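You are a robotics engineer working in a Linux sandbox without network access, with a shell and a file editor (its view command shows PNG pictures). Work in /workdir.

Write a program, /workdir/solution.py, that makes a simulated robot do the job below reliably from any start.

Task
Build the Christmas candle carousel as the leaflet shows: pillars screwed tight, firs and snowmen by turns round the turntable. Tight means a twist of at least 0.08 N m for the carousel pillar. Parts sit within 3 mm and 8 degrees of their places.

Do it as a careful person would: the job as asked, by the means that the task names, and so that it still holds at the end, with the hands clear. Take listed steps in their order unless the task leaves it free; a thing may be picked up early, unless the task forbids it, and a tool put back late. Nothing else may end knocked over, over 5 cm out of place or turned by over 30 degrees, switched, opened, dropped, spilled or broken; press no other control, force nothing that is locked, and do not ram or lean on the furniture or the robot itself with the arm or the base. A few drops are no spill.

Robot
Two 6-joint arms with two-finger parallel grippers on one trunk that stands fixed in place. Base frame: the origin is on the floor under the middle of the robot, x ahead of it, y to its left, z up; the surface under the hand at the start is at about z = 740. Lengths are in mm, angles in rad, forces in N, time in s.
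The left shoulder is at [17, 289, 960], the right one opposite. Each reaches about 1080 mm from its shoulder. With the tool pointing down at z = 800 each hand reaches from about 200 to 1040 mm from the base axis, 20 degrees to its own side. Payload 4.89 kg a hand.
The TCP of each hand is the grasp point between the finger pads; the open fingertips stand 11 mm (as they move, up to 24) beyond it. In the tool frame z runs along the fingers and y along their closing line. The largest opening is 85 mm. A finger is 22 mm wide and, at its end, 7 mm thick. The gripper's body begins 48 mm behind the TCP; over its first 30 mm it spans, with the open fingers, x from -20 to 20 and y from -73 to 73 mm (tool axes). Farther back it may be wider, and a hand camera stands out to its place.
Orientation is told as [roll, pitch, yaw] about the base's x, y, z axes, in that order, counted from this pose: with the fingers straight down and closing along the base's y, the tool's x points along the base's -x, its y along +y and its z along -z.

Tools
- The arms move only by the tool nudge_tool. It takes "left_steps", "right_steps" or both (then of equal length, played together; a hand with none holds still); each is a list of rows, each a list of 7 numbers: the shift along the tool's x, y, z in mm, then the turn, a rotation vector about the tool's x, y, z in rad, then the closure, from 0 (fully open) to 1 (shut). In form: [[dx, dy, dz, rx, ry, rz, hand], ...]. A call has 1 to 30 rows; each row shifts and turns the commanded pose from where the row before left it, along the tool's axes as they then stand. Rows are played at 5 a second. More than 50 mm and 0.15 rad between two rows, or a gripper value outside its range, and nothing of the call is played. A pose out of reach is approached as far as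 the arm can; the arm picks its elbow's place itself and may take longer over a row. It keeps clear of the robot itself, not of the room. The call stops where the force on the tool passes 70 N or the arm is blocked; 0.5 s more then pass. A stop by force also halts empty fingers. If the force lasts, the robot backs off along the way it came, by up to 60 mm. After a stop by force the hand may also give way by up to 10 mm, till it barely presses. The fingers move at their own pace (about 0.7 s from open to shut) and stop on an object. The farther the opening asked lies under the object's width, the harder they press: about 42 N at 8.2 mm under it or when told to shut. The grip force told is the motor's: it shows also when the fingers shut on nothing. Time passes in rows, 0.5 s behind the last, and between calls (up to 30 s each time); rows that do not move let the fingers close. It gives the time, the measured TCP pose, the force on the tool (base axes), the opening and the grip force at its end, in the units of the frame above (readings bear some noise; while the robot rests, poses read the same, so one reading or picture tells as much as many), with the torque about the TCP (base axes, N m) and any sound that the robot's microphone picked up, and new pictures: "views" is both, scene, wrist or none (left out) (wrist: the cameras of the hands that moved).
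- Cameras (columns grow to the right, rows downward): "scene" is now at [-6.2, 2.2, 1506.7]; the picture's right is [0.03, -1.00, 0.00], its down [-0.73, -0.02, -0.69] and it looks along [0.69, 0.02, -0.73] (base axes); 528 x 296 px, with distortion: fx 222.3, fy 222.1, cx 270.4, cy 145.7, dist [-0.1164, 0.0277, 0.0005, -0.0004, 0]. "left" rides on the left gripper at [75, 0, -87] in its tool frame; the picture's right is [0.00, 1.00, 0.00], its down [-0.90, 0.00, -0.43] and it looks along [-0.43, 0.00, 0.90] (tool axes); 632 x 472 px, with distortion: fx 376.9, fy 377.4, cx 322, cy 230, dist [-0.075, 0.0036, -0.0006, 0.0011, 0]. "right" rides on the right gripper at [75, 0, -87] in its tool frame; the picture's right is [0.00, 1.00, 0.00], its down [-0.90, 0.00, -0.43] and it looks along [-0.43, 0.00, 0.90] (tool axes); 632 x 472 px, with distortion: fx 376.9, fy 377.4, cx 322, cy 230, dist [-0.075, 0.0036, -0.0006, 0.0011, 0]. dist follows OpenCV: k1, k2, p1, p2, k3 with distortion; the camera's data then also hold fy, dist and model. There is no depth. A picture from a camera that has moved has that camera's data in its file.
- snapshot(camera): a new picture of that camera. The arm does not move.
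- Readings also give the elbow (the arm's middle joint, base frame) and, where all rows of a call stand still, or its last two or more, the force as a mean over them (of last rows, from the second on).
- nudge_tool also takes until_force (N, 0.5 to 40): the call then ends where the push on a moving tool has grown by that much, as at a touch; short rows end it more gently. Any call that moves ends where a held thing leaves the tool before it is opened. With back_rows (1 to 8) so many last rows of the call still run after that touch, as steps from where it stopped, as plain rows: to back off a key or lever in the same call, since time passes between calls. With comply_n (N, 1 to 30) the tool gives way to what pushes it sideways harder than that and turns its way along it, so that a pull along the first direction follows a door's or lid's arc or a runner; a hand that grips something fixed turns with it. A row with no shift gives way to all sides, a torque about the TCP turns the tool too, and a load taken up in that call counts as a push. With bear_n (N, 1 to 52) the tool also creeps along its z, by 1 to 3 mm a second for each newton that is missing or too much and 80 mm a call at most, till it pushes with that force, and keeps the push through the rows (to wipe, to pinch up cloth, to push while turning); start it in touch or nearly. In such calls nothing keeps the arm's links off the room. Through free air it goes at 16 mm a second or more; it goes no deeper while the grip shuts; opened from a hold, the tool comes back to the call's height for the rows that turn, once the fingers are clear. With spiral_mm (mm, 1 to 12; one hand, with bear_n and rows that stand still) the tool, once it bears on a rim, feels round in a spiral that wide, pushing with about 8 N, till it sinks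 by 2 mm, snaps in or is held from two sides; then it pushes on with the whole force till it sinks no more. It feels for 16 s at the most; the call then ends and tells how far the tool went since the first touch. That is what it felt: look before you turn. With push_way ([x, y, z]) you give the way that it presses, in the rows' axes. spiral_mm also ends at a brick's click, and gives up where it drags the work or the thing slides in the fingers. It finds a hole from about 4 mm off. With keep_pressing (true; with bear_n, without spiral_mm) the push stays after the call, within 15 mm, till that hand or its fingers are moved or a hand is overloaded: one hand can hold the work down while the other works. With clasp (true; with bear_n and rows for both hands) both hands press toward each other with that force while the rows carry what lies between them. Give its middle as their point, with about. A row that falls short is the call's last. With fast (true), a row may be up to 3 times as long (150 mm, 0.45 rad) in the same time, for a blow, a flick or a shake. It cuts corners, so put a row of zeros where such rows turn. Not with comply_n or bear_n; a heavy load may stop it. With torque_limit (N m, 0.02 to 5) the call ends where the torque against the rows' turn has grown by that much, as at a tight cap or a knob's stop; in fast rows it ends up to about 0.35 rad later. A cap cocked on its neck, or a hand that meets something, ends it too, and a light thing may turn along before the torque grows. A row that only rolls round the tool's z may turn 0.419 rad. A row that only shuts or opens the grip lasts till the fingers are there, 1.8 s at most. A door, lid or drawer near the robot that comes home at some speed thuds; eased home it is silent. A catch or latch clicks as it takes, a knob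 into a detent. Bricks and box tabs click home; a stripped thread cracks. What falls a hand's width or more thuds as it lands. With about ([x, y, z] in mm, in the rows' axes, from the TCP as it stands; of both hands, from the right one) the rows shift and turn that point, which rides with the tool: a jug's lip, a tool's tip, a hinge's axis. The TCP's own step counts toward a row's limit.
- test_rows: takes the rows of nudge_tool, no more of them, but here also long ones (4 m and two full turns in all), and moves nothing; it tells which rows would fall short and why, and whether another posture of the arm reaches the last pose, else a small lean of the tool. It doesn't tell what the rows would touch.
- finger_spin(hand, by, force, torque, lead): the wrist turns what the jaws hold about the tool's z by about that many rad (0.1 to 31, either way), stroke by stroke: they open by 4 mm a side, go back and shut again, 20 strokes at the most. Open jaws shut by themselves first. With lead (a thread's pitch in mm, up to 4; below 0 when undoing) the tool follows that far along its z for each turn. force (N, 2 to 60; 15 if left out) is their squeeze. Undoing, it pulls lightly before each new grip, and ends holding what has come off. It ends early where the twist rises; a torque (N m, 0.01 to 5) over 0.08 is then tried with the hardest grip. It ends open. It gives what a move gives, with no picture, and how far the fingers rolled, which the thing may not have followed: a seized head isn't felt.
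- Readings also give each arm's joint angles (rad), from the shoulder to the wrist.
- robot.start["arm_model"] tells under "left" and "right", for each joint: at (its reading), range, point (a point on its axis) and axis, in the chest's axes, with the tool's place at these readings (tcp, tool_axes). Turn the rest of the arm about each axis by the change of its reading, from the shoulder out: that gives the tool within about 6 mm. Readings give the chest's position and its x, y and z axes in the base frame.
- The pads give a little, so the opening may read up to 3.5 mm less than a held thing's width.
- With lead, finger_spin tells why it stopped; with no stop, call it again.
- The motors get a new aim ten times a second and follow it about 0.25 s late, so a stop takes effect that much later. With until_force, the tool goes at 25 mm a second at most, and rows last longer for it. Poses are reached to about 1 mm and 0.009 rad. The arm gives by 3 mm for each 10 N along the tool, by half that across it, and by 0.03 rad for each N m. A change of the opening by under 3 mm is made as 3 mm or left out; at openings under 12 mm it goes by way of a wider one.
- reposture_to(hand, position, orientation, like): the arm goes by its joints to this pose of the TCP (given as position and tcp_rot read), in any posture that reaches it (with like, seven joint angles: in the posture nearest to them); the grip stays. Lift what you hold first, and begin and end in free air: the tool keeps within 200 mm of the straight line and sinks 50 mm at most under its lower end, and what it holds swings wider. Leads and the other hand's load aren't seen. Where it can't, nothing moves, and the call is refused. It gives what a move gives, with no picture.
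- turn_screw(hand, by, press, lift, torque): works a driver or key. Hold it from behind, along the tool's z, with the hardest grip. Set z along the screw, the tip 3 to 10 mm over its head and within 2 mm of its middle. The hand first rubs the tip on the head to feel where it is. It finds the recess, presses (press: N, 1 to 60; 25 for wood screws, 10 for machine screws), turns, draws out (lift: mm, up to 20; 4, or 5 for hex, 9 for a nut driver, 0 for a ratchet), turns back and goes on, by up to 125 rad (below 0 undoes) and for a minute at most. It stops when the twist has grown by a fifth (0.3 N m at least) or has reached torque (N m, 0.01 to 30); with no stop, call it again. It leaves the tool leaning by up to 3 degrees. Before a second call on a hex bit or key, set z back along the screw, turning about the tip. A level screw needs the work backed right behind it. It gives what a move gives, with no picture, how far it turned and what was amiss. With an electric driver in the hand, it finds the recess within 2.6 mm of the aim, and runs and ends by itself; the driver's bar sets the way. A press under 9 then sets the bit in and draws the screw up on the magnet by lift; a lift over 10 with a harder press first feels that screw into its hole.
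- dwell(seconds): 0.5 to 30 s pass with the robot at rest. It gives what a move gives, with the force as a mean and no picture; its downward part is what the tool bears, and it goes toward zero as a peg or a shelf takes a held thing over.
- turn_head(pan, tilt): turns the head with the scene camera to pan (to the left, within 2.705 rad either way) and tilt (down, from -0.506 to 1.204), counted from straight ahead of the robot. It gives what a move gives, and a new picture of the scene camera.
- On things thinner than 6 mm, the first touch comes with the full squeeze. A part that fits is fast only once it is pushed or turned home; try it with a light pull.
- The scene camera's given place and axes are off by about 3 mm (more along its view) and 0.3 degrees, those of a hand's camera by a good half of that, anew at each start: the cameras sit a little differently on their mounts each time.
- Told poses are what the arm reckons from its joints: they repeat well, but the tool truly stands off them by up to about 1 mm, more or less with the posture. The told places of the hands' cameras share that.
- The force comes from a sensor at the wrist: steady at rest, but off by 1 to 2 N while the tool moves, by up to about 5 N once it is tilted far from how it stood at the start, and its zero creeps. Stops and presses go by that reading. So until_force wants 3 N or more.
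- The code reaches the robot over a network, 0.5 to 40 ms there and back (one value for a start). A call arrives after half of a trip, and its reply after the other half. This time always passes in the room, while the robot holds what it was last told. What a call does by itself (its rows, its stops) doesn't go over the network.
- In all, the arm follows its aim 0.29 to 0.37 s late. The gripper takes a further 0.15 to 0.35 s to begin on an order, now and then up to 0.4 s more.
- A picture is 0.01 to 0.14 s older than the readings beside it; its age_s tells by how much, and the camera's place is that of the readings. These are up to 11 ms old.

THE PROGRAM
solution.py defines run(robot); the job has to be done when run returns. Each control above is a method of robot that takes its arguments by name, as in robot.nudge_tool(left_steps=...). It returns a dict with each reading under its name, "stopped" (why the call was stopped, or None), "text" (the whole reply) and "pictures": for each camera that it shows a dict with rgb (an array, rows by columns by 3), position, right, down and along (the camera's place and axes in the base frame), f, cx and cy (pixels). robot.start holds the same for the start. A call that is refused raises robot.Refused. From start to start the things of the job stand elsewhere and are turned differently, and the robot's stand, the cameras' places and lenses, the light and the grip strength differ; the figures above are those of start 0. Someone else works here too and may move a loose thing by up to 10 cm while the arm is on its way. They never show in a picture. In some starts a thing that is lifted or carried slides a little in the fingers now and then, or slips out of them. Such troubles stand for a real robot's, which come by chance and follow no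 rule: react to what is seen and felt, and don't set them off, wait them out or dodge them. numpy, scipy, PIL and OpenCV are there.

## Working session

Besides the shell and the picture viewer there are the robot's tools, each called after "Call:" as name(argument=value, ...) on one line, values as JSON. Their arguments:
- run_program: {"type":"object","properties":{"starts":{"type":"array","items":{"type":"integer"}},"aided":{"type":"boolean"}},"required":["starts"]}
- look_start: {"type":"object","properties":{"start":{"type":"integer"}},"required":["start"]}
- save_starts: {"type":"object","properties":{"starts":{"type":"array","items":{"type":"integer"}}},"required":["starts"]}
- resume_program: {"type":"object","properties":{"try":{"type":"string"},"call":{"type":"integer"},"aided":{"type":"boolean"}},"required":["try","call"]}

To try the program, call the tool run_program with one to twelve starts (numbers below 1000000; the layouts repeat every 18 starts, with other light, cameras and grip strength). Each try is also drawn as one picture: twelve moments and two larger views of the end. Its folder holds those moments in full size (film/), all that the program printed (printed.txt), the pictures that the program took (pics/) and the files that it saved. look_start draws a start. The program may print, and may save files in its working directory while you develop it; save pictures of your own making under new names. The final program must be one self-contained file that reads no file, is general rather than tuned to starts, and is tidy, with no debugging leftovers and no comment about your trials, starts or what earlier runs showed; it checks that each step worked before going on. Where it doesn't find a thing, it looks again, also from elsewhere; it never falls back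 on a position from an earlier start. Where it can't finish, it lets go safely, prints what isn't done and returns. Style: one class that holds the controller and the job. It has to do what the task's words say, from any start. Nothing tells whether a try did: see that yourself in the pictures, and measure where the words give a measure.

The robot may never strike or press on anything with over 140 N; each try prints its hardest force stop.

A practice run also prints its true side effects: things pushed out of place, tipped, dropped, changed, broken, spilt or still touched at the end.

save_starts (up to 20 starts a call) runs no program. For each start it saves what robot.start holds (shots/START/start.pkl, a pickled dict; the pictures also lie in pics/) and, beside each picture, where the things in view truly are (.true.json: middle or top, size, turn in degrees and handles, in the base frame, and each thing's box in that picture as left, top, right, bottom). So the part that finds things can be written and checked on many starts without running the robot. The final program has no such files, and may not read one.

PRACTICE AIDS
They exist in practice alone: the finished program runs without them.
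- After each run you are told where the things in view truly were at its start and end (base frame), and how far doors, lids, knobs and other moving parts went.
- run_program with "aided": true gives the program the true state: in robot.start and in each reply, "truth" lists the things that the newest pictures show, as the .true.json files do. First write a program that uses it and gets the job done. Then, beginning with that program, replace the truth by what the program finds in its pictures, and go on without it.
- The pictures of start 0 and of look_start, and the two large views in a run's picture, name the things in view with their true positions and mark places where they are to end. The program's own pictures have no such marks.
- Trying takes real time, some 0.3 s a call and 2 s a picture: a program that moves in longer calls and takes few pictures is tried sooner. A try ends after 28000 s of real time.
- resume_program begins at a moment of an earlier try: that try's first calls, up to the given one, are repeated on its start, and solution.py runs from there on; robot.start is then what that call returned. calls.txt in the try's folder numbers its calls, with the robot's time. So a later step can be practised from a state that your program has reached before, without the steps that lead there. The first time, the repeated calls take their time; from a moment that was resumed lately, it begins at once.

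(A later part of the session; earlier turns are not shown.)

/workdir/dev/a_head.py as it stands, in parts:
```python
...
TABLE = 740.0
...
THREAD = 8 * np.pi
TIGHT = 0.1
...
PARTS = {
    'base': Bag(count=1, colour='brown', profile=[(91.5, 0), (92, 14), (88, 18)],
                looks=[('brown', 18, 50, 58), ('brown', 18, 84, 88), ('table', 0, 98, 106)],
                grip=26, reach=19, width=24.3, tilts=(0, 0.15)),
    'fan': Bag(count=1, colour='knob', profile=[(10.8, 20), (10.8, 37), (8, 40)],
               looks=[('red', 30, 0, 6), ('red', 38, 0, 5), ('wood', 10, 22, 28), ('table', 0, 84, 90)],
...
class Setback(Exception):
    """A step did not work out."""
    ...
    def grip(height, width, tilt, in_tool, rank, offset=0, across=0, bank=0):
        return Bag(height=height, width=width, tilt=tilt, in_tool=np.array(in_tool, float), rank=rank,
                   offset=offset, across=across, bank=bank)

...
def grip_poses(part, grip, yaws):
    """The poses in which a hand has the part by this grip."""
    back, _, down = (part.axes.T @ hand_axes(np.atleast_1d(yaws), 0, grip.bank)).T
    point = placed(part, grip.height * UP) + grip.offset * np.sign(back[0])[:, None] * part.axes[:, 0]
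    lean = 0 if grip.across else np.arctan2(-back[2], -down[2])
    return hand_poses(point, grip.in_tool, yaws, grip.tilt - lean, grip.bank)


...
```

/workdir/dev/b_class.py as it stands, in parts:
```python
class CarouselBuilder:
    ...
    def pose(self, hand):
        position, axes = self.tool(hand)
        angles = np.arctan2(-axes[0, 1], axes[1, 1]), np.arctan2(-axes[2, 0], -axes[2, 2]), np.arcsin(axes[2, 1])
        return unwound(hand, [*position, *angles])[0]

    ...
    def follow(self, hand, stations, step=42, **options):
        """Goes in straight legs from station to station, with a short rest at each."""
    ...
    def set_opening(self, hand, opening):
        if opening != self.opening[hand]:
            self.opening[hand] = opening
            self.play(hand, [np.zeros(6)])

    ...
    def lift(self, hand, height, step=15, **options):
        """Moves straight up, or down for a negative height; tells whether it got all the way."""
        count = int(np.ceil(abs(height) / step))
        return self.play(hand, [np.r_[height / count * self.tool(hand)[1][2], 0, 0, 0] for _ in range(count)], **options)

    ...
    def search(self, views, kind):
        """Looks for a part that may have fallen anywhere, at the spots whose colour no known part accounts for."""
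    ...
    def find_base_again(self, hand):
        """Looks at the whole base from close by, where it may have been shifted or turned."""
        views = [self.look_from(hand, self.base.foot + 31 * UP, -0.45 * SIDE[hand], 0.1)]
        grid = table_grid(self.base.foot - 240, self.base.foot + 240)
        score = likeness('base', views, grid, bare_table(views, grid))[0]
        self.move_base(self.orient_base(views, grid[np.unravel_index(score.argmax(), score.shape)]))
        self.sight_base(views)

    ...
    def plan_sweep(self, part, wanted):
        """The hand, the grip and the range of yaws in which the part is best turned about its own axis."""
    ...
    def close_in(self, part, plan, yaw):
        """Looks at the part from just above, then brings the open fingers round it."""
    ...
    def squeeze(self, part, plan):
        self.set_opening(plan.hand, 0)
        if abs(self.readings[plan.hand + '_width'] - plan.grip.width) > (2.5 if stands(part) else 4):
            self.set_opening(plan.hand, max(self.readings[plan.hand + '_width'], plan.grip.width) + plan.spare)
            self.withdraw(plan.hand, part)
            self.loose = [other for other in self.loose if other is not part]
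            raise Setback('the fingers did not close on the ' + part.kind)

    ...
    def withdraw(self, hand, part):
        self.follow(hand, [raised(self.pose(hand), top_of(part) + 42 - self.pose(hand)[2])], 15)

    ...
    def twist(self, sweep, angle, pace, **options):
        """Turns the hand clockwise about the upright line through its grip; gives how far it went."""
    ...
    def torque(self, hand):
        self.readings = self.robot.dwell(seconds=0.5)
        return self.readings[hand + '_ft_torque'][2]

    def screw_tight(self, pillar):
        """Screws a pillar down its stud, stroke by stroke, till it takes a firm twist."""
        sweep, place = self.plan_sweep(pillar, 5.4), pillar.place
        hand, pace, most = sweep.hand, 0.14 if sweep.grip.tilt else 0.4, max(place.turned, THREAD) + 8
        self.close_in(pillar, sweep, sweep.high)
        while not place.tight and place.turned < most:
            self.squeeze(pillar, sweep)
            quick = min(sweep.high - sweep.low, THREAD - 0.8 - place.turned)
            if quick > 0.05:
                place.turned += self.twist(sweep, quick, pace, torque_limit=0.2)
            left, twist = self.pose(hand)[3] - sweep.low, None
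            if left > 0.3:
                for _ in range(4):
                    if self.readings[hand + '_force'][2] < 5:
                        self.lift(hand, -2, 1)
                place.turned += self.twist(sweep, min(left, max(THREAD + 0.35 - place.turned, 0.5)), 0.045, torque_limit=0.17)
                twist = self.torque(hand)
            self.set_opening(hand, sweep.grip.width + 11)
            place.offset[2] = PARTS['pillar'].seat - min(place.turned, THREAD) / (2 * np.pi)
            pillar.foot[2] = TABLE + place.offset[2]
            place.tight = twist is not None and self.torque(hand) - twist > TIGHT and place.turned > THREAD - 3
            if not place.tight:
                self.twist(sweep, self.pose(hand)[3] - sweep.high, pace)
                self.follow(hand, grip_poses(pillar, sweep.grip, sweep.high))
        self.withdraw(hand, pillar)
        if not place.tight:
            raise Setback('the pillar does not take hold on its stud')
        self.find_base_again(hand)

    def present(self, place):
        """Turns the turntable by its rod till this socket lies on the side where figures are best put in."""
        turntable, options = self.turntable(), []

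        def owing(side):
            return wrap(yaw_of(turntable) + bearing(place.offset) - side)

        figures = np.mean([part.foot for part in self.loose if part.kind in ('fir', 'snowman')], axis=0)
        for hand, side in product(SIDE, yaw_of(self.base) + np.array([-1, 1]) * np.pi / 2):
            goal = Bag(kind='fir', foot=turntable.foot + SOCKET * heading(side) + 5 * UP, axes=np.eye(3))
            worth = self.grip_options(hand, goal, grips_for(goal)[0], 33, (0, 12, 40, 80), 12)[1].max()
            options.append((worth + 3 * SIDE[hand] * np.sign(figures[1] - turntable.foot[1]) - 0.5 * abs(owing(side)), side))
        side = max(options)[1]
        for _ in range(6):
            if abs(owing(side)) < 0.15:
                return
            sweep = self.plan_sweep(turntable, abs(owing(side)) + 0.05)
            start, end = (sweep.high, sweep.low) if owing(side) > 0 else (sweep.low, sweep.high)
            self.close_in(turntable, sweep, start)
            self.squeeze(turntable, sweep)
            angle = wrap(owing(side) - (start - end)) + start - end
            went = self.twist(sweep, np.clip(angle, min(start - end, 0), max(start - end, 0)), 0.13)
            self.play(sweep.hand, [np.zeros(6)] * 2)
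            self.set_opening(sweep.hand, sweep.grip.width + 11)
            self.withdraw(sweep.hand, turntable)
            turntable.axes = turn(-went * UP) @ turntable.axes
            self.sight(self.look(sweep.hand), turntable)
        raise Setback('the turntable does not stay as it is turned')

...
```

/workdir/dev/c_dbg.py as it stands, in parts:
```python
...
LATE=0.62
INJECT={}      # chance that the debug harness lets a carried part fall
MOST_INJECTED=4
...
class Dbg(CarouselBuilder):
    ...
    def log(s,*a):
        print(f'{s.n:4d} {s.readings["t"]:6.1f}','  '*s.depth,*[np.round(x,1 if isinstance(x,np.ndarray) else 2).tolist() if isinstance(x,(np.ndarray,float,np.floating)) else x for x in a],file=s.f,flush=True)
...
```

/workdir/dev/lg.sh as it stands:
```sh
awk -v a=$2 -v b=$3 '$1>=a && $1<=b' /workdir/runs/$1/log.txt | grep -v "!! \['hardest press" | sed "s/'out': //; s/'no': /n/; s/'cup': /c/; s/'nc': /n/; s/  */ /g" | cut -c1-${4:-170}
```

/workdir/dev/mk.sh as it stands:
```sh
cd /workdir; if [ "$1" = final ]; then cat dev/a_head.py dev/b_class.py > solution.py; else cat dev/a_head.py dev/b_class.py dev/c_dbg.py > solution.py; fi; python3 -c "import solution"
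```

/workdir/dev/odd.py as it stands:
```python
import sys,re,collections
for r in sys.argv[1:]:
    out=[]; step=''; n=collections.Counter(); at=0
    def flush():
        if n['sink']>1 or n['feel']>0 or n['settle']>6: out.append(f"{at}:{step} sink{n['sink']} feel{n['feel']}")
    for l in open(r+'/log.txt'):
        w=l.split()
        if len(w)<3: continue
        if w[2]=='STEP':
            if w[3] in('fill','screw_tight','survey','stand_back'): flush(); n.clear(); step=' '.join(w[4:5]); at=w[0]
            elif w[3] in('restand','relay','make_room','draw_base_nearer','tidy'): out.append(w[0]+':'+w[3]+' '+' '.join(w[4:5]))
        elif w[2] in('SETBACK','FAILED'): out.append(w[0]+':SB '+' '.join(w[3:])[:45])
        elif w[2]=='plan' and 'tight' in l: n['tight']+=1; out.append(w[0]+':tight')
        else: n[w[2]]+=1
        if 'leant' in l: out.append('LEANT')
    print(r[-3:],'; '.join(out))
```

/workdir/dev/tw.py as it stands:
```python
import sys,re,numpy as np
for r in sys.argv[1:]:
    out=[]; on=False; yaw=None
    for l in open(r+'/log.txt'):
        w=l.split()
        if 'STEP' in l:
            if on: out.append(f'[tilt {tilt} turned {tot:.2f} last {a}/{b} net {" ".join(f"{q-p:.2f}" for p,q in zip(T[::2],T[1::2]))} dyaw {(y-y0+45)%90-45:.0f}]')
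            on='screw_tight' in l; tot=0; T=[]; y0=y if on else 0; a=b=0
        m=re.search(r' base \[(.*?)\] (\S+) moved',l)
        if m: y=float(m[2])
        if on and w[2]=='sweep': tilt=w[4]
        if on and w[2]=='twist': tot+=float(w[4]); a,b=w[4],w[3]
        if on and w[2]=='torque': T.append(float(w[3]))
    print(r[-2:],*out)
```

```bash
cd /workdir && sh dev/lg.sh 024_start141 33 247 150 | grep -v "torque" | awk 'NR<14 || NR%3==0' | head -50; python3 dev/tw.py runs/024* | cut -c1-220; sh dev/lg.sh 024_start139 49 113 150 | tail -12
```

```text
 33 66.0 calib left [0.3, 0.1, 1.7] [0.2, -0.4, -0.4] [827.6, -21.0, 740.0] {c0.96, n480}
 33 66.0 stock 14 True cand(645,-210,744)e-1 1210 lacking []
 33 66.0 STEP fill pillar
 33 66.0 plan pillar [917.8, 147.8, 867.0] ('left', 0.45, 122.5, 0, 22.3, [-0.13, 0.45, 0.0, -0.39, 0.45, 0.0]) 0.22
 36 78.3 sight pillar [920.9, 148.6, 740.0] moved [0.9, 1.1, 0.0] {0.86, n231} 
 39 84.0 settle 1 [-0.2, -0.1, -0.2]
 42 87.0 held pillar d [-0.2, 0.0, -0.2] w 23.6 {0.76, n280} 
 44 90.5 held pillar d [0.2, -0.4, -1.3] w 23.6 {0.66, n283} 
 44 90.5 base [827.9, -20.5, 740.0] 179.33 moved [0.4, 1.5, -0.0] -0.05 {0.57, n159, c1.0, n67}
 45 92.5 settle 0 [-0.5, 0.5, 0.4]
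 46 97.0 sink pillar 20.79 seat 22 entry 30
 49 100.3 base [829.0, -20.3, 740.0] 179.37 moved [1.0, 0.2, 0.0] 0.04 {0.61, n145, c1.0, n60}
 49 100.3 STEP screw_tight pillar
 52 104.8 sight pillar [894.3, -21.5, 762.0] moved [-0.6, -0.5, 0.0] {0.9, n232} 
 61 128.8 twist 2.1 2.1 press 0.7 0.06
 76 166.0 twist 2.1 2.09 press -0.5 0.06
 91 201.9 twist 2.1 2.09 press 0.2 0.07
 106 238.4 twist 2.1 2.1 press 0.0 0.06
 123 270.2 twist 0.51 0.31 press 6.5 -0.08
 150 300.4 twist 0.5 0.08 press 6.2 0.03
 177 329.7 twist 0.5 0.08 press 6.3 0.01
 204 358.4 twist 0.5 0.08 press 6.2 0.02
 231 387.3 twist 0.5 0.03 press 6.6 -0.01
 247 406.5 STEP fill pillar
36 [tilt 0 turned 25.25 last 0.05/0.5 net -0.12 0.12 dyaw -3] [tilt 0 turned 25.12 last 0.8/1.16 net 0.15 dyaw 0]
37 [tilt 0.3 turned 25.28 last 0.31/0.51 net -0.07 0.11 dyaw -3] [tilt 0 turned 25.12 last 0.79/1.15 net 0.12 dyaw 0]
38 [tilt 0 turned 25.16 last 0.83/1.16 net 0.16 dyaw -0] [tilt 0 turned 25.23 last 0.89/1.15 net 0.12 dyaw -1]
39 [tilt 0.3 turned 25.29 last 0.96/1.15 net 0.15 dyaw -8] [tilt 0 turned 25.12 last 0.8/1.15 net 0.14 dyaw -0]
40 [tilt 0 turned 25.15 last 0.82/1.15 net 0.14 dyaw -1] [tilt 0 turned 25.15 last 0.83/1.15 net 0.15 dyaw -0]
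41 [tilt 0.45 turned 26.15 last 0.04/0.5 net 0.07 0.00 0.10 0.07 0.07 0.09 0.06 0.04 0.06 0.10 0.06 0.10 0.05 0.00 0.11 dyaw -1] [tilt 0 turned 25.38 last 1.04/1.15 net 0.13 dyaw -2]
42 [tilt 0.3 turned 25.10 last 0.02/0.5 net 0.09 0.13 dyaw 5] [tilt 0 turned 25.17 last 0.83/1.15 net 0.14 dyaw 0]
43 [tilt 0 turned 25.15 last 0.82/1.15 net 0.11 dyaw -0] [tilt 0.3 turned 25.21 last 0.87/1.14 net 0.15 dyaw 1]
47 [tilt 0 turned 25.13 last 0.8/1.16 net 0.14 dyaw -1] [tilt 0 turned 25.09 last 0.75/1.15 net 0.13 dyaw 0]
52 [tilt 0.45 turned 25.01 last 0.33/0.81 net -0.03 0.15 dyaw -0] [tilt 0 turned 25.18 last 0.86/1.15 net 0.14 dyaw -1]
 78 165.5 twist 2.6 2.6 press 0.0 -0.04
 83 177.7 twist 2.6 2.6 press 0.2 -0.04
 88 190.1 twist 2.6 2.6 press 0.4 -0.05
 93 202.7 twist 2.6 2.6 press 0.7 -0.03
 98 214.9 twist 2.6 2.6 press 0.5 -0.04
 103 224.5 twist 0.94 0.94 press -0.1 0.11
 106 233.3 twist 1.15 0.96 press 7.1 -0.11
 107 234.3 torque -0.11
 109 236.5 torque 0.04
 113 241.8 base [823.3, 60.1, 739.9] 166.79 moved [0.5, -1.3, -0.1] -0.56 {0.79, n300, c1.0, n160}
 113 241.8 STEP fill pillar
 113 241.8 plan pillar [757.5, 237.5, 867.5] ('left', 0, 122.5, 0, 23.8, [-0.13, 0.0, 0.0, -0.26, 0.0, 0.0]) 0.02
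```

```bash
cd /workdir && sh dev/lg.sh 024_start141 106 247 150 | cut -d' ' -f2,4- | tr '\n' ';' | cut -c1-2500; echo; sh dev/lg.sh 024_start136 49 130 150 | cut -d' ' -f2,4- | tr '\n' ';' | cut -c1-1500; cat dev/tw.py
```

```text
106 twist 2.1 2.1 press 0.0 0.06;111 twist 1.26 1.26 press 0.9 0.06;114 twist 0.83 0.65 press 7.3 -0.1;115 torque -0.06;117 torque 0.01;123 twist 0.51 0.31 press 6.5 -0.08;124 torque 0.05;126 torque 0.05;132 twist 0.5 0.1 press 6.0 0.01;133 torque 0.01;135 torque 0.11;141 twist 0.5 0.07 press 6.7 0.0;142 torque 0.02;144 torque 0.09;150 twist 0.5 0.08 press 6.2 0.03;151 torque 0.01;153 torque 0.08;159 twist 0.5 0.06 press 6.2 -0.03;160 torque 0.0;162 torque 0.09;168 twist 0.5 0.05 press 6.7 0.0;169 torque 0.05;171 torque 0.11;177 twist 0.5 0.08 press 6.3 0.01;178 torque 0.04;180 torque 0.08;186 twist 0.5 0.08 press 8.5 0.03;187 torque 0.05;189 torque 0.11;195 twist 0.5 0.05 press 5.2 0.01;196 torque 0.01;198 torque 0.11;204 twist 0.5 0.08 press 6.2 0.02;205 torque 0.05;207 torque 0.11;213 twist 0.5 0.06 press 6.4 0.0;214 torque 0.0;216 torque 0.1;222 twist 0.5 0.08 press 6.6 0.02;223 torque 0.04;225 torque 0.09;231 twist 0.5 0.03 press 6.6 -0.01;232 torque 0.09;234 torque 0.09;240 twist 0.5 0.04 press 7.0 0.01;241 torque 0.03;243 torque 0.14;247 base [829.5, -18.3, 740.0] 178.49 moved [-0.0, -0.6, -0.0] -0.89 {0.79, n295, c0.98, n160};247 STEP fill pillar;247 plan pillar [862.5, 262.5, 867.5] ('left', 0, 122.5, 0, 23.7, [0.0, 0.0, 0.0, -0.39, 0.0, 0.0]) 0.08;

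50 base [786.1, 33.6, 740.0] 176.82 moved [2.4, 0.2, -0.0] -1.36 {0.84, n195, c1.0, n80};50 STEP screw_tight pillar;50 sweep left 0 -0.51 0.69;53 sight pillar [851.7, 29.7, 762.0] moved [-0.4, -0.2, 0.0] {0.88, n141} ;55 settle 0 [-0.1, -0.3, 0.0];57 twist 1.2 1.2 press 0.3 0.02;62 twist 1.2 1.19 press 0.4 -0.02;67 twist 1.2 1.2 press -0.4 0.01;72 twist 1.2 1.2 press 0.0 -0.02;77 twist 1.2 1.2 press -0.3 0.01;82 twist 1.2 1.2 press 0.7 -0.01;87 twist 1.2 1.2 press 0.7 0.0;92 twist 1.2 1.2 press 0.0 0.02;97 twist 1.2 1.2 press 0.0 -0.01;102 twist 1.2 1.2 press 0.2 0.04;107 twist 1.2 1.21 press 0.1 0.01;112 twist 1.2 1.21 press -0.3 0.02;117 twist 1.2 1.2 press -0.4 0.0;122 twist 1.2 1.2 press -0.3 -0.02;127 twist 1.2 1.2 press 0.6 0.01;
import sys,re,numpy as np
for r in sys.argv[1:]:
    out=[]; on=False; yaw=None
    for l in open(r+'/log.txt'):
        w=l.split()
        if 'STEP' in l:
            if on: out.append(f'[tilt {tilt} turned {tot:.2f} last {a}/{b} net {" ".join(f"{q-p:.2f}" for p,q in zip(T[::2],T[1::2]))} dyaw {(y-y0+45)%90-45:.0f}]')
            on='screw_tight' in l; tot=0; T=[]; y0=y if on else 0; a=b=0
        m=re.search(r' base \[(.*?)\] (\S+) moved',l)
        if m: y=float(m[2])
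        if on and w[2]=='sweep': tilt=w[4]
        if on and w[2]=='twist': tot+=float(w[4]); a,b=w[4],w[3]
        if on and w[2]=='torque': T.append(float(w[3]))
    print(r[-2:],*out)
```

```bash
cd /workdir && python3 dev/tw.py runs/01[6-9]* runs/02* | python3 -c "
import sys,re,numpy as np
R=[]
for l in sys.stdin:
    for m in re.finditer(r'\[tilt (\S+) turned (\S+) last (\S+)/(\S+) net (.*?) dyaw (\S+)\]',l):
        R.append((float(m[1]),float(m[2]),float(m[3]),float(m[4]),[float(x) for x in m[5].split()],float(m[6])))
print(len(R)); t=np.array([r[1] for r in R]); print(np.sort(t)[:12],np.sort(t)[-6:])
print('unstopped',[r for r in R if r[2]>r[3]-0.03])
print('many',[(r[0],len(r[4])) for r in R if len(r[4])>2]); print(sorted(r[5] for r in R)[:8])
"
```

```text
175
[24.91 25.01 25.02 25.03 25.03 25.03 25.03 25.06 25.06 25.07 25.09 25.09] [25.39 25.42 25.45 26.15 29.24 31.59]
unstopped []
many [(0.0, 3), (0.0, 3), (0.45, 10), (0.0, 18), (0.0, 11), (0.45, 15)]
[-14.0, -8.0, -7.0, -5.0, -4.0, -4.0, -4.0, -4.0]
```

```bash
cd /workdir && python3 - <<'E'
s=open('dev/b_class.py').read()
old=s[s.index("    def screw_tight(self, pillar):"):s.index("    def present(self, place):")]
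new='''    def twist_home(self, sweep, angle):
        """Turns the held pillar slowly while pressing the base down, then lets go; gives the turn and whether it was firm."""
        hand = sweep.hand
        for _ in range(4):
            if self.readings[hand + '_force'][2] < 5:
                self.lift(hand, -2, 1)
        went = self.twist(sweep, angle, 0.045, torque_limit=0.17)
        needed, gripping = TIGHT if self.readings['stopped'] else 1.4 * TIGHT, self.torque(hand)
        self.set_opening(hand, sweep.grip.width + 11)
        return went, self.torque(hand) - gripping > needed

    def screw_tight(self, pillar):
        """Screws a pillar down its stud, stroke by stroke, till it takes a firm twist."""
        sweep, place = self.plan_sweep(pillar, 5.4), pillar.place
        hand, pace, most = sweep.hand, 0.14 if sweep.grip.tilt else 0.4, max(place.turned, THREAD) + 8
        self.close_in(pillar, sweep, sweep.high)
        while not place.tight and place.turned < most:
            self.squeeze(pillar, sweep)
            quick = min(sweep.high - sweep.low, THREAD - 0.8 - place.turned)
            if quick > 0.05:
                place.turned += self.twist(sweep, quick, pace, torque_limit=0.2)
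            left = self.pose(hand)[3] - sweep.low
            if left > 0.3:
                went, firm = self.twist_home(sweep, min(left, max(THREAD + 0.35 - place.turned, 0.5)))
                place.turned += went
                place.tight = firm and place.turned > THREAD - 0.1
            self.set_opening(hand, sweep.grip.width + 11)
            place.offset[2] = PARTS['pillar'].seat - min(place.turned, THREAD) / (2 * np.pi)
            pillar.foot[2] = TABLE + place.offset[2]
            if not place.tight:
                self.twist(sweep, self.pose(hand)[3] - sweep.high, pace)
                self.follow(hand, grip_poses(pillar, sweep.grip, sweep.high))
        self.withdraw(hand, pillar)
        if not place.tight:
            raise Setback('the pillar does not take hold on its stud')
        self.find_base_again(hand)

'''
s=s.replace(old,new)
open('dev/b_class.py','w').write(s)
E
awk 'length>125{c++} END{print c}' dev/a_head.py dev/b_class.py; awk 'length>120{c++} END{print c}' dev/a_head.py dev/b_class.py; sh dev/mk.sh
```

```text
25
58
```

```bash
cd /workdir && python3 - <<'E'
import re,glob,numpy as np
n=0
for f in sorted(glob.glob('runs/01[5-9]*/log.txt')+glob.glob('runs/02*/log.txt')):
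    n+=1; L=open(f).read().split('\n'); base=None
    for i,l in enumerate(L):
        m=re.search(r' base (\[.*?\])',l)
        if m: base=np.array(eval(m[1]))
        if 'slipped out' in l and 'SETBACK' in l and not any('INJECT' in q for q in L[i-4:i]):
            m=re.search(r"(\w+) from (\[.*?\]) at (\[.*?\])",L[i-1])
            if m:
                o,a=np.array(eval(m[2])),np.array(eval(m[3])); print(f[5:17],l.split()[1],m[1],'from origin %.0f, from base %.0f, z %.0f'%(np.linalg.norm((a-o)[:2]),np.linalg.norm((a-base)[:2]) if base is not None else -1,a[2]-740))
            else: print(f[5:17],l.split()[1],l.split()[4],'?')
print(n)
E
```

```text
015_start19/ 696.6 bridge from origin 30, from base 264, z 63
015_start21/ 309.7 turntable from origin 1, from base 260, z 216
015_start22/ 212.4 pillar from origin 177, from base 66, z 205
015_start23/ 893.0 fan from origin 171, from base 228, z 301
015_start29/ 402.4 turntable from origin 0, from base 213, z 215
017_start49/ 1063.2 bridge from origin 30, from base 229, z 268
018_start58/ 358.1 snowman from origin 49, from base 129, z 296
018_start67/ 95.0 pillar from origin 140, from base -1, z 182
018_start67/ 481.7 turntable ?
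020_start83/ 730.9 snowman from origin 26, from base 163, z 72
021_start100 94.1 pillar from origin 109, from base -1, z 226
021_start105 375.2 pillar from origin 188, from base 96, z 200
022_start108 669.5 snowman from origin 132, from base 168, z 115
022_start110 675.1 snowman from origin 60, from base 233, z 116
022_start122 210.3 pillar from origin 15, from base 201, z 202
023_start135 697.3 finial from origin 74, from base 111, z 243
024_start152 757.6 bridge from origin 36, from base 265, z 65
108
```

```bash
cd /workdir && sed -i "s/^LATE=.*/LATE=0.1/; s/^INJECT={}/INJECT={'pillar':.4,'turntable':.8,'bridge':.5,'fan':.5,'finial':.3,'candle':.15,'fir':.15,'snowman':.15}/" dev/c_dbg.py && sh dev/mk.sh && head -6 dev/c_dbg.py
```

```text
import json, time, traceback, pickle, copy, sys
LATE=0.1
INJECT={'pillar':.4,'turntable':.8,'bridge':.5,'fan':.5,'finial':.3,'candle':.15,'fir':.15,'snowman':.15}      # chance that the debug harness lets a carried part fall
MOST_INJECTED=4
```

Call:
run_program(starts=[144,145,146,148,149,150,151,153,159,161], aided=true)

```text
start 144: the program ran to its end; ended at 1050 s after 534 calls; force stops 0; side effects: none; picture: runs/025_start144/film.png
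truly, at the start (base frame, mm): carousel base middle [713.0, -68.0, 755.0], turned -105.0 degrees; finial middle [848.0, 280.0, 754.0], turned -177.0 degrees; carousel turntable middle [820.0, -277.0, 835.0], turned 59.0 degrees; wooden fir middle [658.0, -224.0, 768.0], turned 178.0 degrees; wooden snowman middle [540.0, 68.0, 767.0], turned -154.0 degrees; wooden fir middle [639.0, -362.0, 768.0], turned -145.0 degrees; wooden snowman middle [665.0, -312.0, 767.0], turned -125.0 degrees; carousel bridge middle [560.0, -93.0, 746.0], turned -81.0 degrees; fan wheel middle [647.0, 215.0, 760.0], turned -32.0 degrees; short candle middle [612.0, -253.0, 771.0], turned 57.0 degrees; short candle middle [483.0, -311.0, 771.0], turned -29.0 degrees; short candle middle [545.0, -300.0, 775.0], turned -90.0 degrees; short candle middle [566.0, -406.0, 771.0], turned 83.0 degrees; carousel pillar middle [819.0, 123.0, 814.0], turned -89.0 degrees; carousel pillar middle [867.0, 177.0, 814.0], turned -54.0 degrees; card holder middle [545.0, -280.0, 749.0], turned -90.0 degrees
truly, at the end (base frame, mm): carousel base middle [704.0, -69.0, 755.0], turned -114.0 degrees; finial middle [677.0, -129.0, 910.0], turned 70.0 degrees; finial middle [731.0, -9.0, 910.0], turned -133.0 degrees; carousel turntable middle [704.0, -69.0, 856.0], turned -25.0 degrees; wooden fir middle [733.0, -83.0, 794.0], turned -40.0 degrees; wooden snowman middle [718.0, -40.0, 793.0], turned 47.0 degrees; wooden fir middle [675.0, -55.0, 794.0], turned -170.0 degrees; wooden snowman middle [690.0, -98.0, 793.0], turned -105.0 degrees; carousel bridge middle [704.0, -69.0, 889.0], turned -114.0 degrees; fan wheel middle [704.0, -69.0, 951.0], turned -54.0 degrees; short candle middle [771.0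, -43.0, 789.0], turned 49.0 degrees; short candle middle [679.0, -1.0, 789.0], turned -29.0 degrees; short candle middle [730.0, -136.0, 789.0], turned 38.0 degrees; short candle middle [636.0, -94.0, 789.0], turned 105.0 degrees; carousel pillar middle [731.0, -9.0, 833.0], turned -103.0 degrees; carousel pillar middle [677.0, -129.0, 833.0], turned -164.0 degrees
Setback: the pillar slipped out
Setback: the turntable slipped out
The carousel is built.

start 145: the program ran to its end; ended at 1495 s after 723 calls; force stops 0; side effects: none; picture: runs/025_start145/film.png
truly, at the start (base frame, mm): carousel base middle [821.0, 32.0, 755.0], turned -94.0 degrees; finial middle [681.0, 85.0, 754.0], turned 57.0 degrees; finial middle [854.0, 223.0, 754.0], turned -147.0 degrees; carousel turntable middle [898.0, -163.0, 835.0], turned -79.0 degrees; wooden fir middle [665.0, -53.0, 768.0], turned -138.0 degrees; wooden snowman middle [676.0, 164.0, 767.0], turned 75.0 degrees; wooden fir middle [846.0, -262.0, 768.0], turned 67.0 degrees; wooden snowman middle [668.0, 11.0, 767.0], turned -134.0 degrees; carousel bridge middle [572.0, 28.0, 746.0], turned -115.0 degrees; fan wheel middle [655.0, 409.0, 760.0], turned -15.0 degrees; short candle middle [745.0, -168.0, 771.0], turned -50.0 degrees; short candle middle [586.0, -142.0, 775.0], turned -101.0 degrees; short candle middle [696.0, -101.0, 771.0], turned -143.0 degrees; short candle middle [595.0, -282.0, 771.0], turned 49.0 degrees; carousel pillar middle [798.0, 177.0, 814.0], turned -73.0 degrees; carousel pillar middle [722.0, 252.0, 814.0], turned -83.0 degrees
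truly, at the end (base frame, mm): carousel base middle [820.0, 29.0, 755.0], turned -95.0 degrees; finial middle [640.0, 87.0, 751.0], turned 118.0 degrees; finial middle [825.0, 95.0, 910.0], turned 121.0 degrees; carousel turntable middle [820.0, 29.0, 856.0], turned 84.0 degrees; wooden fir middle [852.0, 26.0, 794.0], turned 65.0 degrees; wooden snowman middle [823.0, 61.0, 793.0], turned -23.0 degrees; wooden fir middle [788.0, 32.0, 794.0], turned 68.0 degrees; wooden snowman middle [817.0, -3.0, 793.0], turned -37.0 degrees; carousel bridge middle [820.0, 29.0, 889.0], turned 86.0 degrees; fan wheel middle [655.0, 409.0, 760.0], turned -15.0 degrees; short candle middle [867.0, -26.0, 789.0], turned -80.0 degrees; short candle middle [773.0, 84.0, 789.0], turned -93.0 degrees; short candle middle [875.0, 76.0, 789.0], turned -98.0 degrees; short candle middle [765.0, -17.0, 789.0], turned 72.0 degrees; carousel pillar middle [825.0, 95.0, 833.0], turned -80.0 degrees; carousel pillar middle [815.0, -37.0, 833.0], turned -104.0 degrees
Setback: the turntable slipped out
Setback: the bridge slipped out
Setback: the bridge is not held where it should be
Setback: no grip picks up the fallen finial
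Setback: no grip picks up the fallen finial
Setback: no grip picks up the fallen finial
Setback: no grip picks up the fallen finial
Setback: no grip picks up the fallen finial
Setback: no grip picks up the fallen finial
Setback: no grip picks up the fallen finial
Setback: no grip picks up the fallen finial
Not done: finial, fan

start 146: the program ran to its end; ended at 1820 s after 910 calls; force stops 0; side effects: none; picture: runs/025_start146/film.png
truly, at the start (base frame, mm): carousel base middle [781.0, 58.0, 755.0], turned -3.0 degrees; finial middle [595.0, -12.0, 754.0], turned -86.0 degrees; finial middle [588.0, 99.0, 754.0], turned -78.0 degrees; carousel turntable middle [753.0, -132.0, 835.0], turned 65.0 degrees; wooden fir middle [636.0, -29.0, 768.0], turned -8.0 degrees; wooden snowman middle [745.0, -231.0, 767.0], turned 26.0 degrees; wooden fir middle [642.0, -274.0, 768.0], turned -156.0 degrees; wooden snowman middle [650.0, -111.0, 767.0], turned 33.0 degrees; carousel bridge middle [517.0, 49.0, 746.0], turned -85.0 degrees; fan wheel middle [620.0, 294.0, 760.0], turned 75.0 degrees; short candle middle [511.0, -92.0, 775.0], turned -94.0 degrees; short candle middle [649.0, -166.0, 771.0], turned 89.0 degrees; short candle middle [650.0, -201.0, 771.0], turned 9.0 degrees; short candle middle [567.0, -263.0, 771.0], turned -154.0 degrees; carousel pillar middle [846.0, 220.0, 814.0], turned -123.0 degrees; carousel pillar middle [765.0, 282.0, 814.0], turned -127.0 degrees
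truly, at the end (base frame, mm): carousel base middle [778.0, 59.0, 755.0], turned -4.0 degrees; finial middle [712.0, 65.0, 910.0], turned -89.0 degrees; finial middle [844.0, 54.0, 910.0], turned 27.0 degrees; carousel turntable middle [778.0, 59.0, 856.0], turned -6.0 degrees; wooden fir middle [782.0, 91.0, 794.0], turned -125.0 degrees; wooden snowman middle [746.0, 63.0, 793.0], turned 8.0 degrees; wooden fir middle [774.0, 27.0, 794.0], turned -72.0 degrees; wooden snowman middle [810.0, 56.0, 793.0], turned -128.0 degrees; carousel bridge middle [778.0, 60.0, 889.0], turned -4.0 degrees; fan wheel middle [778.0, 60.0, 951.0], turned 58.0 degrees; short candle middle [731.0, 114.0, 789.0], turned -123.0 degrees; short candle middle [832.0, 106.0, 789.0], turned 36.0 degrees; short candle middle [825.0, 4.0, 789.0], turned 114.0 degrees; short candle middle [723.0, 12.0, 789.0], turned -88.0 degrees; carousel pillar middle [844.0, 54.0, 833.0], turned -130.0 degrees; carousel pillar middle [712.0, 64.0, 833.0], turned 50.0 degrees
Setback: the pillar slipped out
Setback: a pillar is not to be found
Setback: a pillar is not to be found
Setback: the turntable slipped out
Setback: the bridge slipped out
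Setback: the finial slipped out
The carousel is built.

start 148: the program ran to its end; ended at 1693 s after 852 calls; force stops 0; side effects: none; picture: runs/025_start148/film.png
truly, at the start (base frame, mm): carousel base middle [713.0, 71.0, 755.0], turned -92.0 degrees; finial middle [817.0, 379.0, 754.0], turned 46.0 degrees; finial middle [830.0, 227.0, 754.0], turned -148.0 degrees; carousel turntable middle [835.0, -167.0, 835.0], turned 176.0 degrees; wooden fir middle [802.0, -79.0, 768.0], turned -152.0 degrees; wooden snowman middle [850.0, -48.0, 767.0], turned 59.0 degrees; wooden fir middle [714.0, -327.0, 768.0], turned -7.0 degrees; wooden snowman middle [498.0, -340.0, 767.0], turned -155.0 degrees; carousel bridge middle [532.0, 68.0, 746.0], turned 60.0 degrees; fan wheel middle [643.0, 335.0, 760.0], turned -109.0 degrees; short candle middle [725.0, -126.0, 771.0], turned 86.0 degrees; short candle middle [497.0, -147.0, 771.0], turned 132.0 degrees; short candle middle [609.0, -269.0, 771.0], turned -70.0 degrees; short candle middle [621.0, -359.0, 771.0], turned -128.0 degrees; carousel pillar middle [859.0, 99.0, 814.0], turned -60.0 degrees; carousel pillar middle [842.0, 165.0, 814.0], turned -89.0 degrees
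truly, at the end (base frame, mm): carousel base middle [714.0, 75.0, 755.0], turned -95.0 degrees; finial middle [720.0, 141.0, 910.0], turned -58.0 degrees; finial middle [818.0, 83.0, 750.0], turned 37.0 degrees; carousel turntable middle [714.0, 75.0, 856.0], turned -95.0 degrees; wooden fir middle [746.0, 73.0, 794.0], turned 12.0 degrees; wooden snowman middle [711.0, 43.0, 793.0], turned 134.0 degrees; wooden fir middle [682.0, 78.0, 794.0], turned -11.0 degrees; wooden snowman middle [717.0, 107.0, 793.0], turned 123.0 degrees; carousel bridge middle [714.0, 75.0, 889.0], turned 85.0 degrees; fan wheel middle [643.0, 335.0, 760.0], turned -109.0 degrees; short candle middle [561.0, 65.0, 748.0], turned 164.0 degrees; short candle middle [668.0, 130.0, 789.0], turned -40.0 degrees; short candle middle [659.0, 29.0, 789.0], turned -97.0 degrees; carousel pillar middle [708.0, 9.0, 833.0], turned -68.0 degrees; carousel pillar middle [720.0, 141.0, 833.0], turned -82.0 degrees
Setback: the turntable slipped out
Setback: the bridge slipped out
Setback: the finial slipped out
Setback: the fingers did not close on the finial
Setback: the finial is not where it was seen
Setback: the finial is not where it was seen
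Setback: the finial is not where it was seen
Setback: the finial is not where it was seen
Setback: the finial is not where it was seen
Setback: the fingers did not close on the finial
Setback: the candle slipped out
Not done: candle, finial, fan

start 149: the program ran to its end; ended at 1198 s after 623 calls; force stops 0; side effects: none; picture: runs/025_start149/film.png
truly, at the start (base frame, mm): carousel base middle [792.0, -11.0, 755.0], turned -89.0 degrees; finial middle [801.0, 118.0, 754.0], turned -178.0 degrees; finial middle [949.0, 168.0, 754.0], turned -151.0 degrees; carousel turntable middle [931.0, -189.0, 835.0], turned -130.0 degrees; wooden fir middle [765.0, -133.0, 768.0], turned -89.0 degrees; wooden snowman middle [716.0, -430.0, 767.0], turned -52.0 degrees; wooden fir middle [776.0, -401.0, 768.0], turned 59.0 degrees; wooden snowman middle [865.0, -297.0, 767.0], turned 9.0 degrees; carousel bridge middle [644.0, -17.0, 746.0], turned -78.0 degrees; fan wheel middle [770.0, 385.0, 760.0], turned 175.0 degrees; short candle middle [730.0, -291.0, 771.0], turned -150.0 degrees; short candle middle [708.0, -209.0, 771.0], turned -44.0 degrees; short candle middle [590.0, -219.0, 771.0], turned 111.0 degrees; short candle middle [786.0, -314.0, 771.0], turned -83.0 degrees; carousel pillar middle [825.0, 229.0, 814.0], turned -91.0 degrees; carousel pillar middle [878.0, 226.0, 814.0], turned -62.0 degrees
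truly, at the end (base frame, mm): carousel base middle [793.0, -12.0, 755.0], turned -93.0 degrees; finial middle [796.0, 53.0, 910.0], turned -155.0 degrees; carousel turntable middle [793.0, -13.0, 856.0], turned 176.0 degrees; wooden fir middle [825.0, -15.0, 794.0], turned 51.0 degrees; wooden snowman middle [795.0, 19.0, 793.0], turned -124.0 degrees; wooden fir middle [761.0, -10.0, 794.0], turned 67.0 degrees; wooden snowman middle [791.0, -45.0, 793.0], turned 105.0 degrees; carousel bridge middle [793.0, -13.0, 889.0], turned 87.0 degrees; fan wheel middle [793.0, -13.0, 951.0], turned 145.0 degrees; short candle middle [846.0, 36.0, 789.0], turned -153.0 degrees; short candle middle [740.0, -61.0, 789.0], turned -109.0 degrees; short candle middle [745.0, 41.0, 789.0], turned 118.0 degrees; short candle middle [841.0, -66.0, 789.0], turned 67.0 degrees; carousel pillar middle [790.0, -78.0, 833.0], turned -171.0 degrees; carousel pillar middle [796.0, 53.0, 833.0], turned -117.0 degrees
Setback: the pillar slipped out
Setback: the turntable slipped out
Setback: the candle slipped out
Setback: the bridge slipped out
The carousel is built.

start 150: the program ran to its end; ended at 1101 s after 562 calls; force stops 0; side effects: none; picture: runs/025_start150/film.png
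truly, at the start (base frame, mm): carousel base middle [781.0, 50.0, 755.0], turned 178.0 degrees; finial middle [520.0, -90.0, 754.0], turned 76.0 degrees; finial middle [669.0, 306.0, 754.0], turned 59.0 degrees; carousel turntable middle [797.0, -221.0, 835.0], turned -52.0 degrees; wooden fir middle [637.0, -130.0, 768.0], turned 101.0 degrees; wooden snowman middle [481.0, -136.0, 767.0], turned 81.0 degrees; wooden fir middle [650.0, -333.0, 768.0], turned -131.0 degrees; wooden snowman middle [655.0, -11.0, 767.0], turned 160.0 degrees; carousel bridge middle [600.0, 79.0, 746.0], turned -94.0 degrees; fan wheel middle [545.0, 279.0, 760.0], turned 11.0 degrees; short candle middle [574.0, -48.0, 771.0], turned 64.0 degrees; short candle middle [574.0, -175.0, 775.0], turned -91.0 degrees; short candle middle [552.0, -318.0, 771.0], turned -44.0 degrees; short candle middle [495.0, -268.0, 771.0], turned -120.0 degrees; carousel pillar middle [725.0, 220.0, 814.0], turned -87.0 degrees; carousel pillar middle [812.0, 304.0, 814.0], turned -58.0 degrees
truly, at the end (base frame, mm): carousel base middle [784.0, 43.0, 755.0], turned 175.0 degrees; finial middle [719.0, 49.0, 910.0], turned 107.0 degrees; finial middle [850.0, 38.0, 910.0], turned 76.0 degrees; carousel turntable middle [784.0, 43.0, 856.0], turned 175.0 degrees; wooden fir middle [786.0, 75.0, 794.0], turned -15.0 degrees; wooden snowman middle [752.0, 46.0, 793.0], turned 42.0 degrees; wooden fir middle [781.0, 12.0, 794.0], turned -41.0 degrees; wooden snowman middle [816.0, 41.0, 793.0], turned -58.0 degrees; carousel bridge middle [784.0, 44.0, 889.0], turned 175.0 degrees; fan wheel middle [784.0, 44.0, 951.0], turned -4.0 degrees; short candle middle [839.0, 90.0, 789.0], turned -26.0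 degrees; short candle middle [830.0, -12.0, 789.0], turned 6.0 degrees; short candle middle [729.0, -3.0, 789.0], turned 16.0 degrees; short candle middle [737.0, 99.0, 789.0], turned -143.0 degrees; carousel pillar middle [850.0, 37.0, 833.0], turned -97.0 degrees; carousel pillar middle [718.0, 49.0, 833.0], turned -85.0 degrees
Setback: the turntable slipped out
Setback: the bridge slipped out
Setback: the finial slipped out
The carousel is built.

start 151: the program ran to its end; ended at 2370 s after 1171 calls; force stops 0; side effects: none; picture: runs/025_start151/film.png
truly, at the start (base frame, mm): carousel base middle [685.0, 2.0, 755.0], turned -87.0 degrees; finial middle [788.0, 150.0, 754.0], turned -128.0 degrees; finial middle [569.0, 137.0, 754.0], turned 42.0 degrees; carousel turntable middle [760.0, -241.0, 835.0], turned 150.0 degrees; wooden fir middle [638.0, -161.0, 768.0], turned 6.0 degrees; wooden snowman middle [817.0, -96.0, 767.0], turned 20.0 degrees; wooden fir middle [609.0, -332.0, 768.0], turned 5.0 degrees; wooden snowman middle [556.0, -119.0, 767.0], turned 101.0 degrees; carousel bridge middle [524.0, -7.0, 746.0], turned -91.0 degrees; fan wheel middle [613.0, 277.0, 760.0], turned -72.0 degrees; short candle middle [490.0, -151.0, 771.0], turned -132.0 degrees; short candle middle [650.0, -249.0, 771.0], turned 160.0 degrees; short candle middle [482.0, -292.0, 771.0], turned 87.0 degrees; short candle middle [535.0, -363.0, 771.0], turned -144.0 degrees; carousel pillar middle [743.0, 171.0, 814.0], turned -77.0 degrees; carousel pillar middle [764.0, 241.0, 814.0], turned -63.0 degrees
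truly, at the end (base frame, mm): carousel base middle [690.0, 6.0, 755.0], turned -93.0 degrees; finial middle [788.0, 150.0, 754.0], turned -128.0 degrees; finial middle [569.0, 137.0, 754.0], turned 42.0 degrees; carousel turntable middle [690.0, 6.0, 856.0], turned 88.0 degrees; wooden fir middle [724.0, 5.0, 795.0], turned 162.0 degrees; wooden snowman middle [690.0, 39.0, 793.0], turned -77.0 degrees; wooden fir middle [544.0, 7.0, 768.0], turned 66.0 degrees; wooden snowman middle [699.0, -10.0, 788.0], turned 146.0 degrees; carousel bridge middle [512.0, -95.0, 746.0], turned -1.0 degrees; fan wheel middle [613.0, 277.0, 760.0], turned -72.0 degrees; short candle middle [743.0, 55.0, 789.0], turned -132.0 degrees; short candle middle [527.0, 86.0, 771.0], turned -148.0 degrees; short candle middle [645.0, -134.0, 771.0], turned 111.0 degrees; short candle middle [641.0, 59.0, 789.0], turned -167.0 degrees; carousel pillar middle [687.0, -60.0, 833.0], turned -103.0 degrees; carousel pillar middle [693.0, 72.0, 833.0], turned -78.0 degrees
Setback: the bridge slipped out
Setback: a snowman is not to be found
Setback: no grip picks up the fallen snowman
Setback: the fingers met something at the fir
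Setback: the fingers met something at the fir
Setback: the fingers met something at the fir
Setback: a snowman is not to be found
Setback: a snowman is not to be found
Not done: snowman, fir, candle, candle, bridge, finial, finial, fan

start 153: the program ran to its end; ended at 1613 s after 811 calls; force stops 0; side effects: none; picture: runs/025_start153/film.png
truly, at the start (base frame, mm): carousel base middle [740.0, 14.0, 755.0], turned -93.0 degrees; finial middle [936.0, 141.0, 754.0], turned -159.0 degrees; finial middle [916.0, -10.0, 754.0], turned -81.0 degrees; carousel turntable middle [895.0, -190.0, 835.0], turned 52.0 degrees; wooden fir middle [869.0, -50.0, 768.0], turned 88.0 degrees; wooden snowman middle [674.0, -207.0, 767.0], turned -131.0 degrees; wooden fir middle [763.0, -230.0, 768.0], turned -96.0 degrees; wooden snowman middle [688.0, -298.0, 767.0], turned 120.0 degrees; carousel bridge middle [587.0, 51.0, 746.0], turned 89.0 degrees; fan wheel middle [623.0, 360.0, 760.0], turned -78.0 degrees; short candle middle [648.0, -140.0, 771.0], turned -146.0 degrees; short candle middle [702.0, -138.0, 771.0], turned -59.0 degrees; short candle middle [545.0, -198.0, 771.0], turned -70.0 degrees; short candle middle [784.0, -151.0, 771.0], turned 6.0 degrees; carousel pillar middle [814.0, 153.0, 814.0], turned -95.0 degrees; carousel pillar middle [747.0, 207.0, 814.0], turned -97.0 degrees
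truly, at the end (base frame, mm): carousel base middle [733.0, 16.0, 755.0], turned -98.0 degrees; finial middle [743.0, 81.0, 910.0], turned 164.0 degrees; finial middle [912.0, 31.0, 751.0], turned 93.0 degrees; carousel turntable middle [733.0, 15.0, 856.0], turned -98.0 degrees; wooden fir middle [766.0, 11.0, 794.0], turned -121.0 degrees; wooden snowman middle [729.0, -16.0, 793.0], turned -26.0 degrees; wooden fir middle [701.0, 20.0, 794.0], turned -110.0 degrees; wooden snowman middle [738.0, 47.0, 793.0], turned 28.0 degrees; carousel bridge middle [733.0, 15.0, 889.0], turned 82.0 degrees; fan wheel middle [623.0, 360.0, 760.0], turned -78.0 degrees; short candle middle [690.0, 74.0, 789.0], turned -142.0 degrees; short candle middle [776.0, -42.0, 789.0], turned 68.0 degrees; short candle middle [675.0, -28.0, 789.0], turned -55.0 degrees; short candle middle [791.0, 58.0, 789.0], turned -122.0 degrees; carousel pillar middle [743.0, 81.0, 833.0], turned -106.0 degrees; carousel pillar middle [724.0, -50.0, 833.0], turned -95.0 degrees
Setback: the turntable slipped out
Setback: the turntable slipped out
Setback: the candle slipped out
Setback: the bridge slipped out
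Setback: the finial slipped out
Setback: no grip picks up the fallen finial
Setback: no grip picks up the fallen finial
Setback: no grip picks up the fallen finial
Setback: no grip picks up the fallen finial
Setback: no grip picks up the fallen finial
Setback: no grip picks up the fallen finial
Setback: no grip picks up the fallen finial
Setback: no grip picks up the fallen finial
Not done: finial, fan

start 159: the program ran to its end; ended at 746 s after 372 calls; force stops 0; side effects: none; picture: runs/025_start159/film.png
truly, at the start (base frame, mm): carousel base middle [828.0, -22.0, 755.0], turned 180.0 degrees; finial middle [634.0, 21.0, 754.0], turned -47.0 degrees; carousel turntable middle [867.0, -249.0, 835.0], turned -6.0 degrees; wooden fir middle [819.0, -156.0, 768.0], turned -122.0 degrees; wooden snowman middle [792.0, -432.0, 767.0], turned 174.0 degrees; wooden fir middle [763.0, -185.0, 768.0], turned -145.0 degrees; wooden snowman middle [770.0, -379.0, 767.0], turned -30.0 degrees; carousel bridge middle [747.0, 141.0, 746.0], turned 0.0 degrees; fan wheel middle [677.0, 271.0, 760.0], turned 19.0 degrees; short candle middle [749.0, -140.0, 771.0], turned 113.0 degrees; short candle middle [645.0, -210.0, 775.0], turned -90.0 degrees; short candle middle [635.0, -352.0, 771.0], turned 34.0 degrees; short candle middle [697.0, -335.0, 771.0], turned -128.0 degrees; carousel pillar middle [922.0, 148.0, 814.0], turned -121.0 degrees; carousel pillar middle [863.0, 262.0, 814.0], turned -91.0 degrees; card holder middle [645.0, -230.0, 749.0], turned -90.0 degrees
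truly, at the end (base frame, mm): carousel base middle [829.0, -17.0, 755.0], turned 178.0 degrees; finial middle [634.0, 21.0, 754.0], turned -47.0 degrees; finial middle [943.0, 271.0, 754.0], turned -25.0 degrees; carousel turntable middle [867.0, -249.0, 835.0], turned -6.0 degrees; wooden fir middle [819.0, -156.0, 768.0], turned -122.0 degrees; wooden snowman middle [792.0, -432.0, 767.0], turned 174.0 degrees; wooden fir middle [763.0, -185.0, 768.0], turned -145.0 degrees; wooden snowman middle [770.0, -379.0, 767.0], turned -30.0 degrees; carousel bridge middle [747.0, 141.0, 746.0], turned 0.0 degrees; fan wheel middle [677.0, 271.0, 760.0], turned 19.0 degrees; short candle middle [749.0, -140.0, 771.0], turned 113.0 degrees; short candle middle [645.0, -210.0, 775.0], turned -90.0 degrees; short candle middle [635.0, -352.0, 771.0], turned 34.0 degrees; short candle middle [697.0, -335.0, 771.0], turned -128.0 degrees; carousel pillar middle [985.0, -34.0, 752.0], turned 165.0 degrees; carousel pillar middle [895.0, -20.0, 833.0], turned -139.0 degrees
Setback: the pillar slipped out
Setback: no grip picks up the fallen pillar
Setback: no grip picks up the fallen pillar
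Setback: no grip picks up the fallen pillar
Setback: no grip picks up the fallen pillar
Setback: no grip picks up the fallen pillar
Setback: no grip picks up the fallen pillar
Setback: no grip picks up the fallen pillar
Setback: no grip picks up the fallen pillar
Not done: pillar, turntable, snowman, fir, snowman, fir, candle, candle, candle, candle, bridge, finial, finial, fan

start 161: the program ran to its end; ended at 1886 s after 1412 calls; force stops 0; side effects: none; picture: runs/025_start161/film.png
truly, at the start (base frame, mm): carousel base middle [870.0, 59.0, 755.0], turned -97.0 degrees; finial middle [1024.0, -43.0, 754.0], turned -127.0 degrees; finial middle [728.0, 125.0, 754.0], turned -36.0 degrees; carousel turntable middle [915.0, -140.0, 835.0], turned -90.0 degrees; wooden fir middle [814.0, -98.0, 768.0], turned 126.0 degrees; wooden snowman middle [797.0, -224.0, 767.0], turned -118.0 degrees; wooden fir middle [890.0, -234.0, 768.0], turned 149.0 degrees; wooden snowman middle [1025.0, -122.0, 767.0], turned 79.0 degrees; carousel bridge middle [648.0, 55.0, 746.0], turned -80.0 degrees; fan wheel middle [749.0, 348.0, 760.0], turned 63.0 degrees; short candle middle [751.0, -70.0, 771.0], turned 51.0 degrees; short candle middle [664.0, -77.0, 771.0], turned 161.0 degrees; short candle middle [794.0, -268.0, 771.0], turned 108.0 degrees; short candle middle [746.0, -237.0, 771.0], turned 19.0 degrees; carousel pillar middle [835.0, 198.0, 814.0], turned -110.0 degrees; carousel pillar middle [962.0, 209.0, 814.0], turned -97.0 degrees
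truly, at the end (base frame, mm): carousel base middle [874.0, 103.0, 755.0], turned -101.0 degrees; finial middle [791.0, -16.0, 754.0], turned 174.0 degrees; carousel turntable middle [990.0, 23.0, 843.0], turned -80.0 degrees; wooden fir middle [814.0, -98.0, 768.0], turned 126.0 degrees; wooden snowman middle [797.0, -224.0, 767.0], turned -118.0 degrees; wooden fir middle [890.0, -234.0, 768.0], turned 149.0 degrees; wooden snowman middle [1025.0, -122.0, 767.0], turned 79.0 degrees; carousel bridge middle [648.0, 55.0, 746.0], turned -80.0 degrees; fan wheel middle [749.0, 348.0, 760.0], turned 63.0 degrees; short candle middle [751.0, -70.0, 771.0], turned 51.0 degrees; short candle middle [664.0, -77.0, 771.0], turned 161.0 degrees; short candle middle [794.0, -268.0, 771.0], turned 108.0 degrees; short candle middle [746.0, -237.0, 771.0], turned 19.0 degrees; carousel pillar middle [887.0, 168.0, 833.0], turned -113.0 degrees; carousel pillar middle [862.0, 38.0, 833.0], turned -107.0 degrees
Setback: the pillar slipped out
Setback: the left hand was stopped on its way
Setback: the turntable slipped out
Setback: no grip picks up the fallen turntable
Setback: no grip picks up the fallen turntable
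Setback: no grip picks up the fallen turntable
Setback: no grip picks up the fallen turntable
Setback: no grip picks up the fallen turntable
Setback: no grip picks up the fallen turntable
Setback: no grip picks up the fallen turntable
Not done: turntable, snowman, fir, snowman, fir, candle, candle, candle, candle, bridge, finial, finial, fan
```

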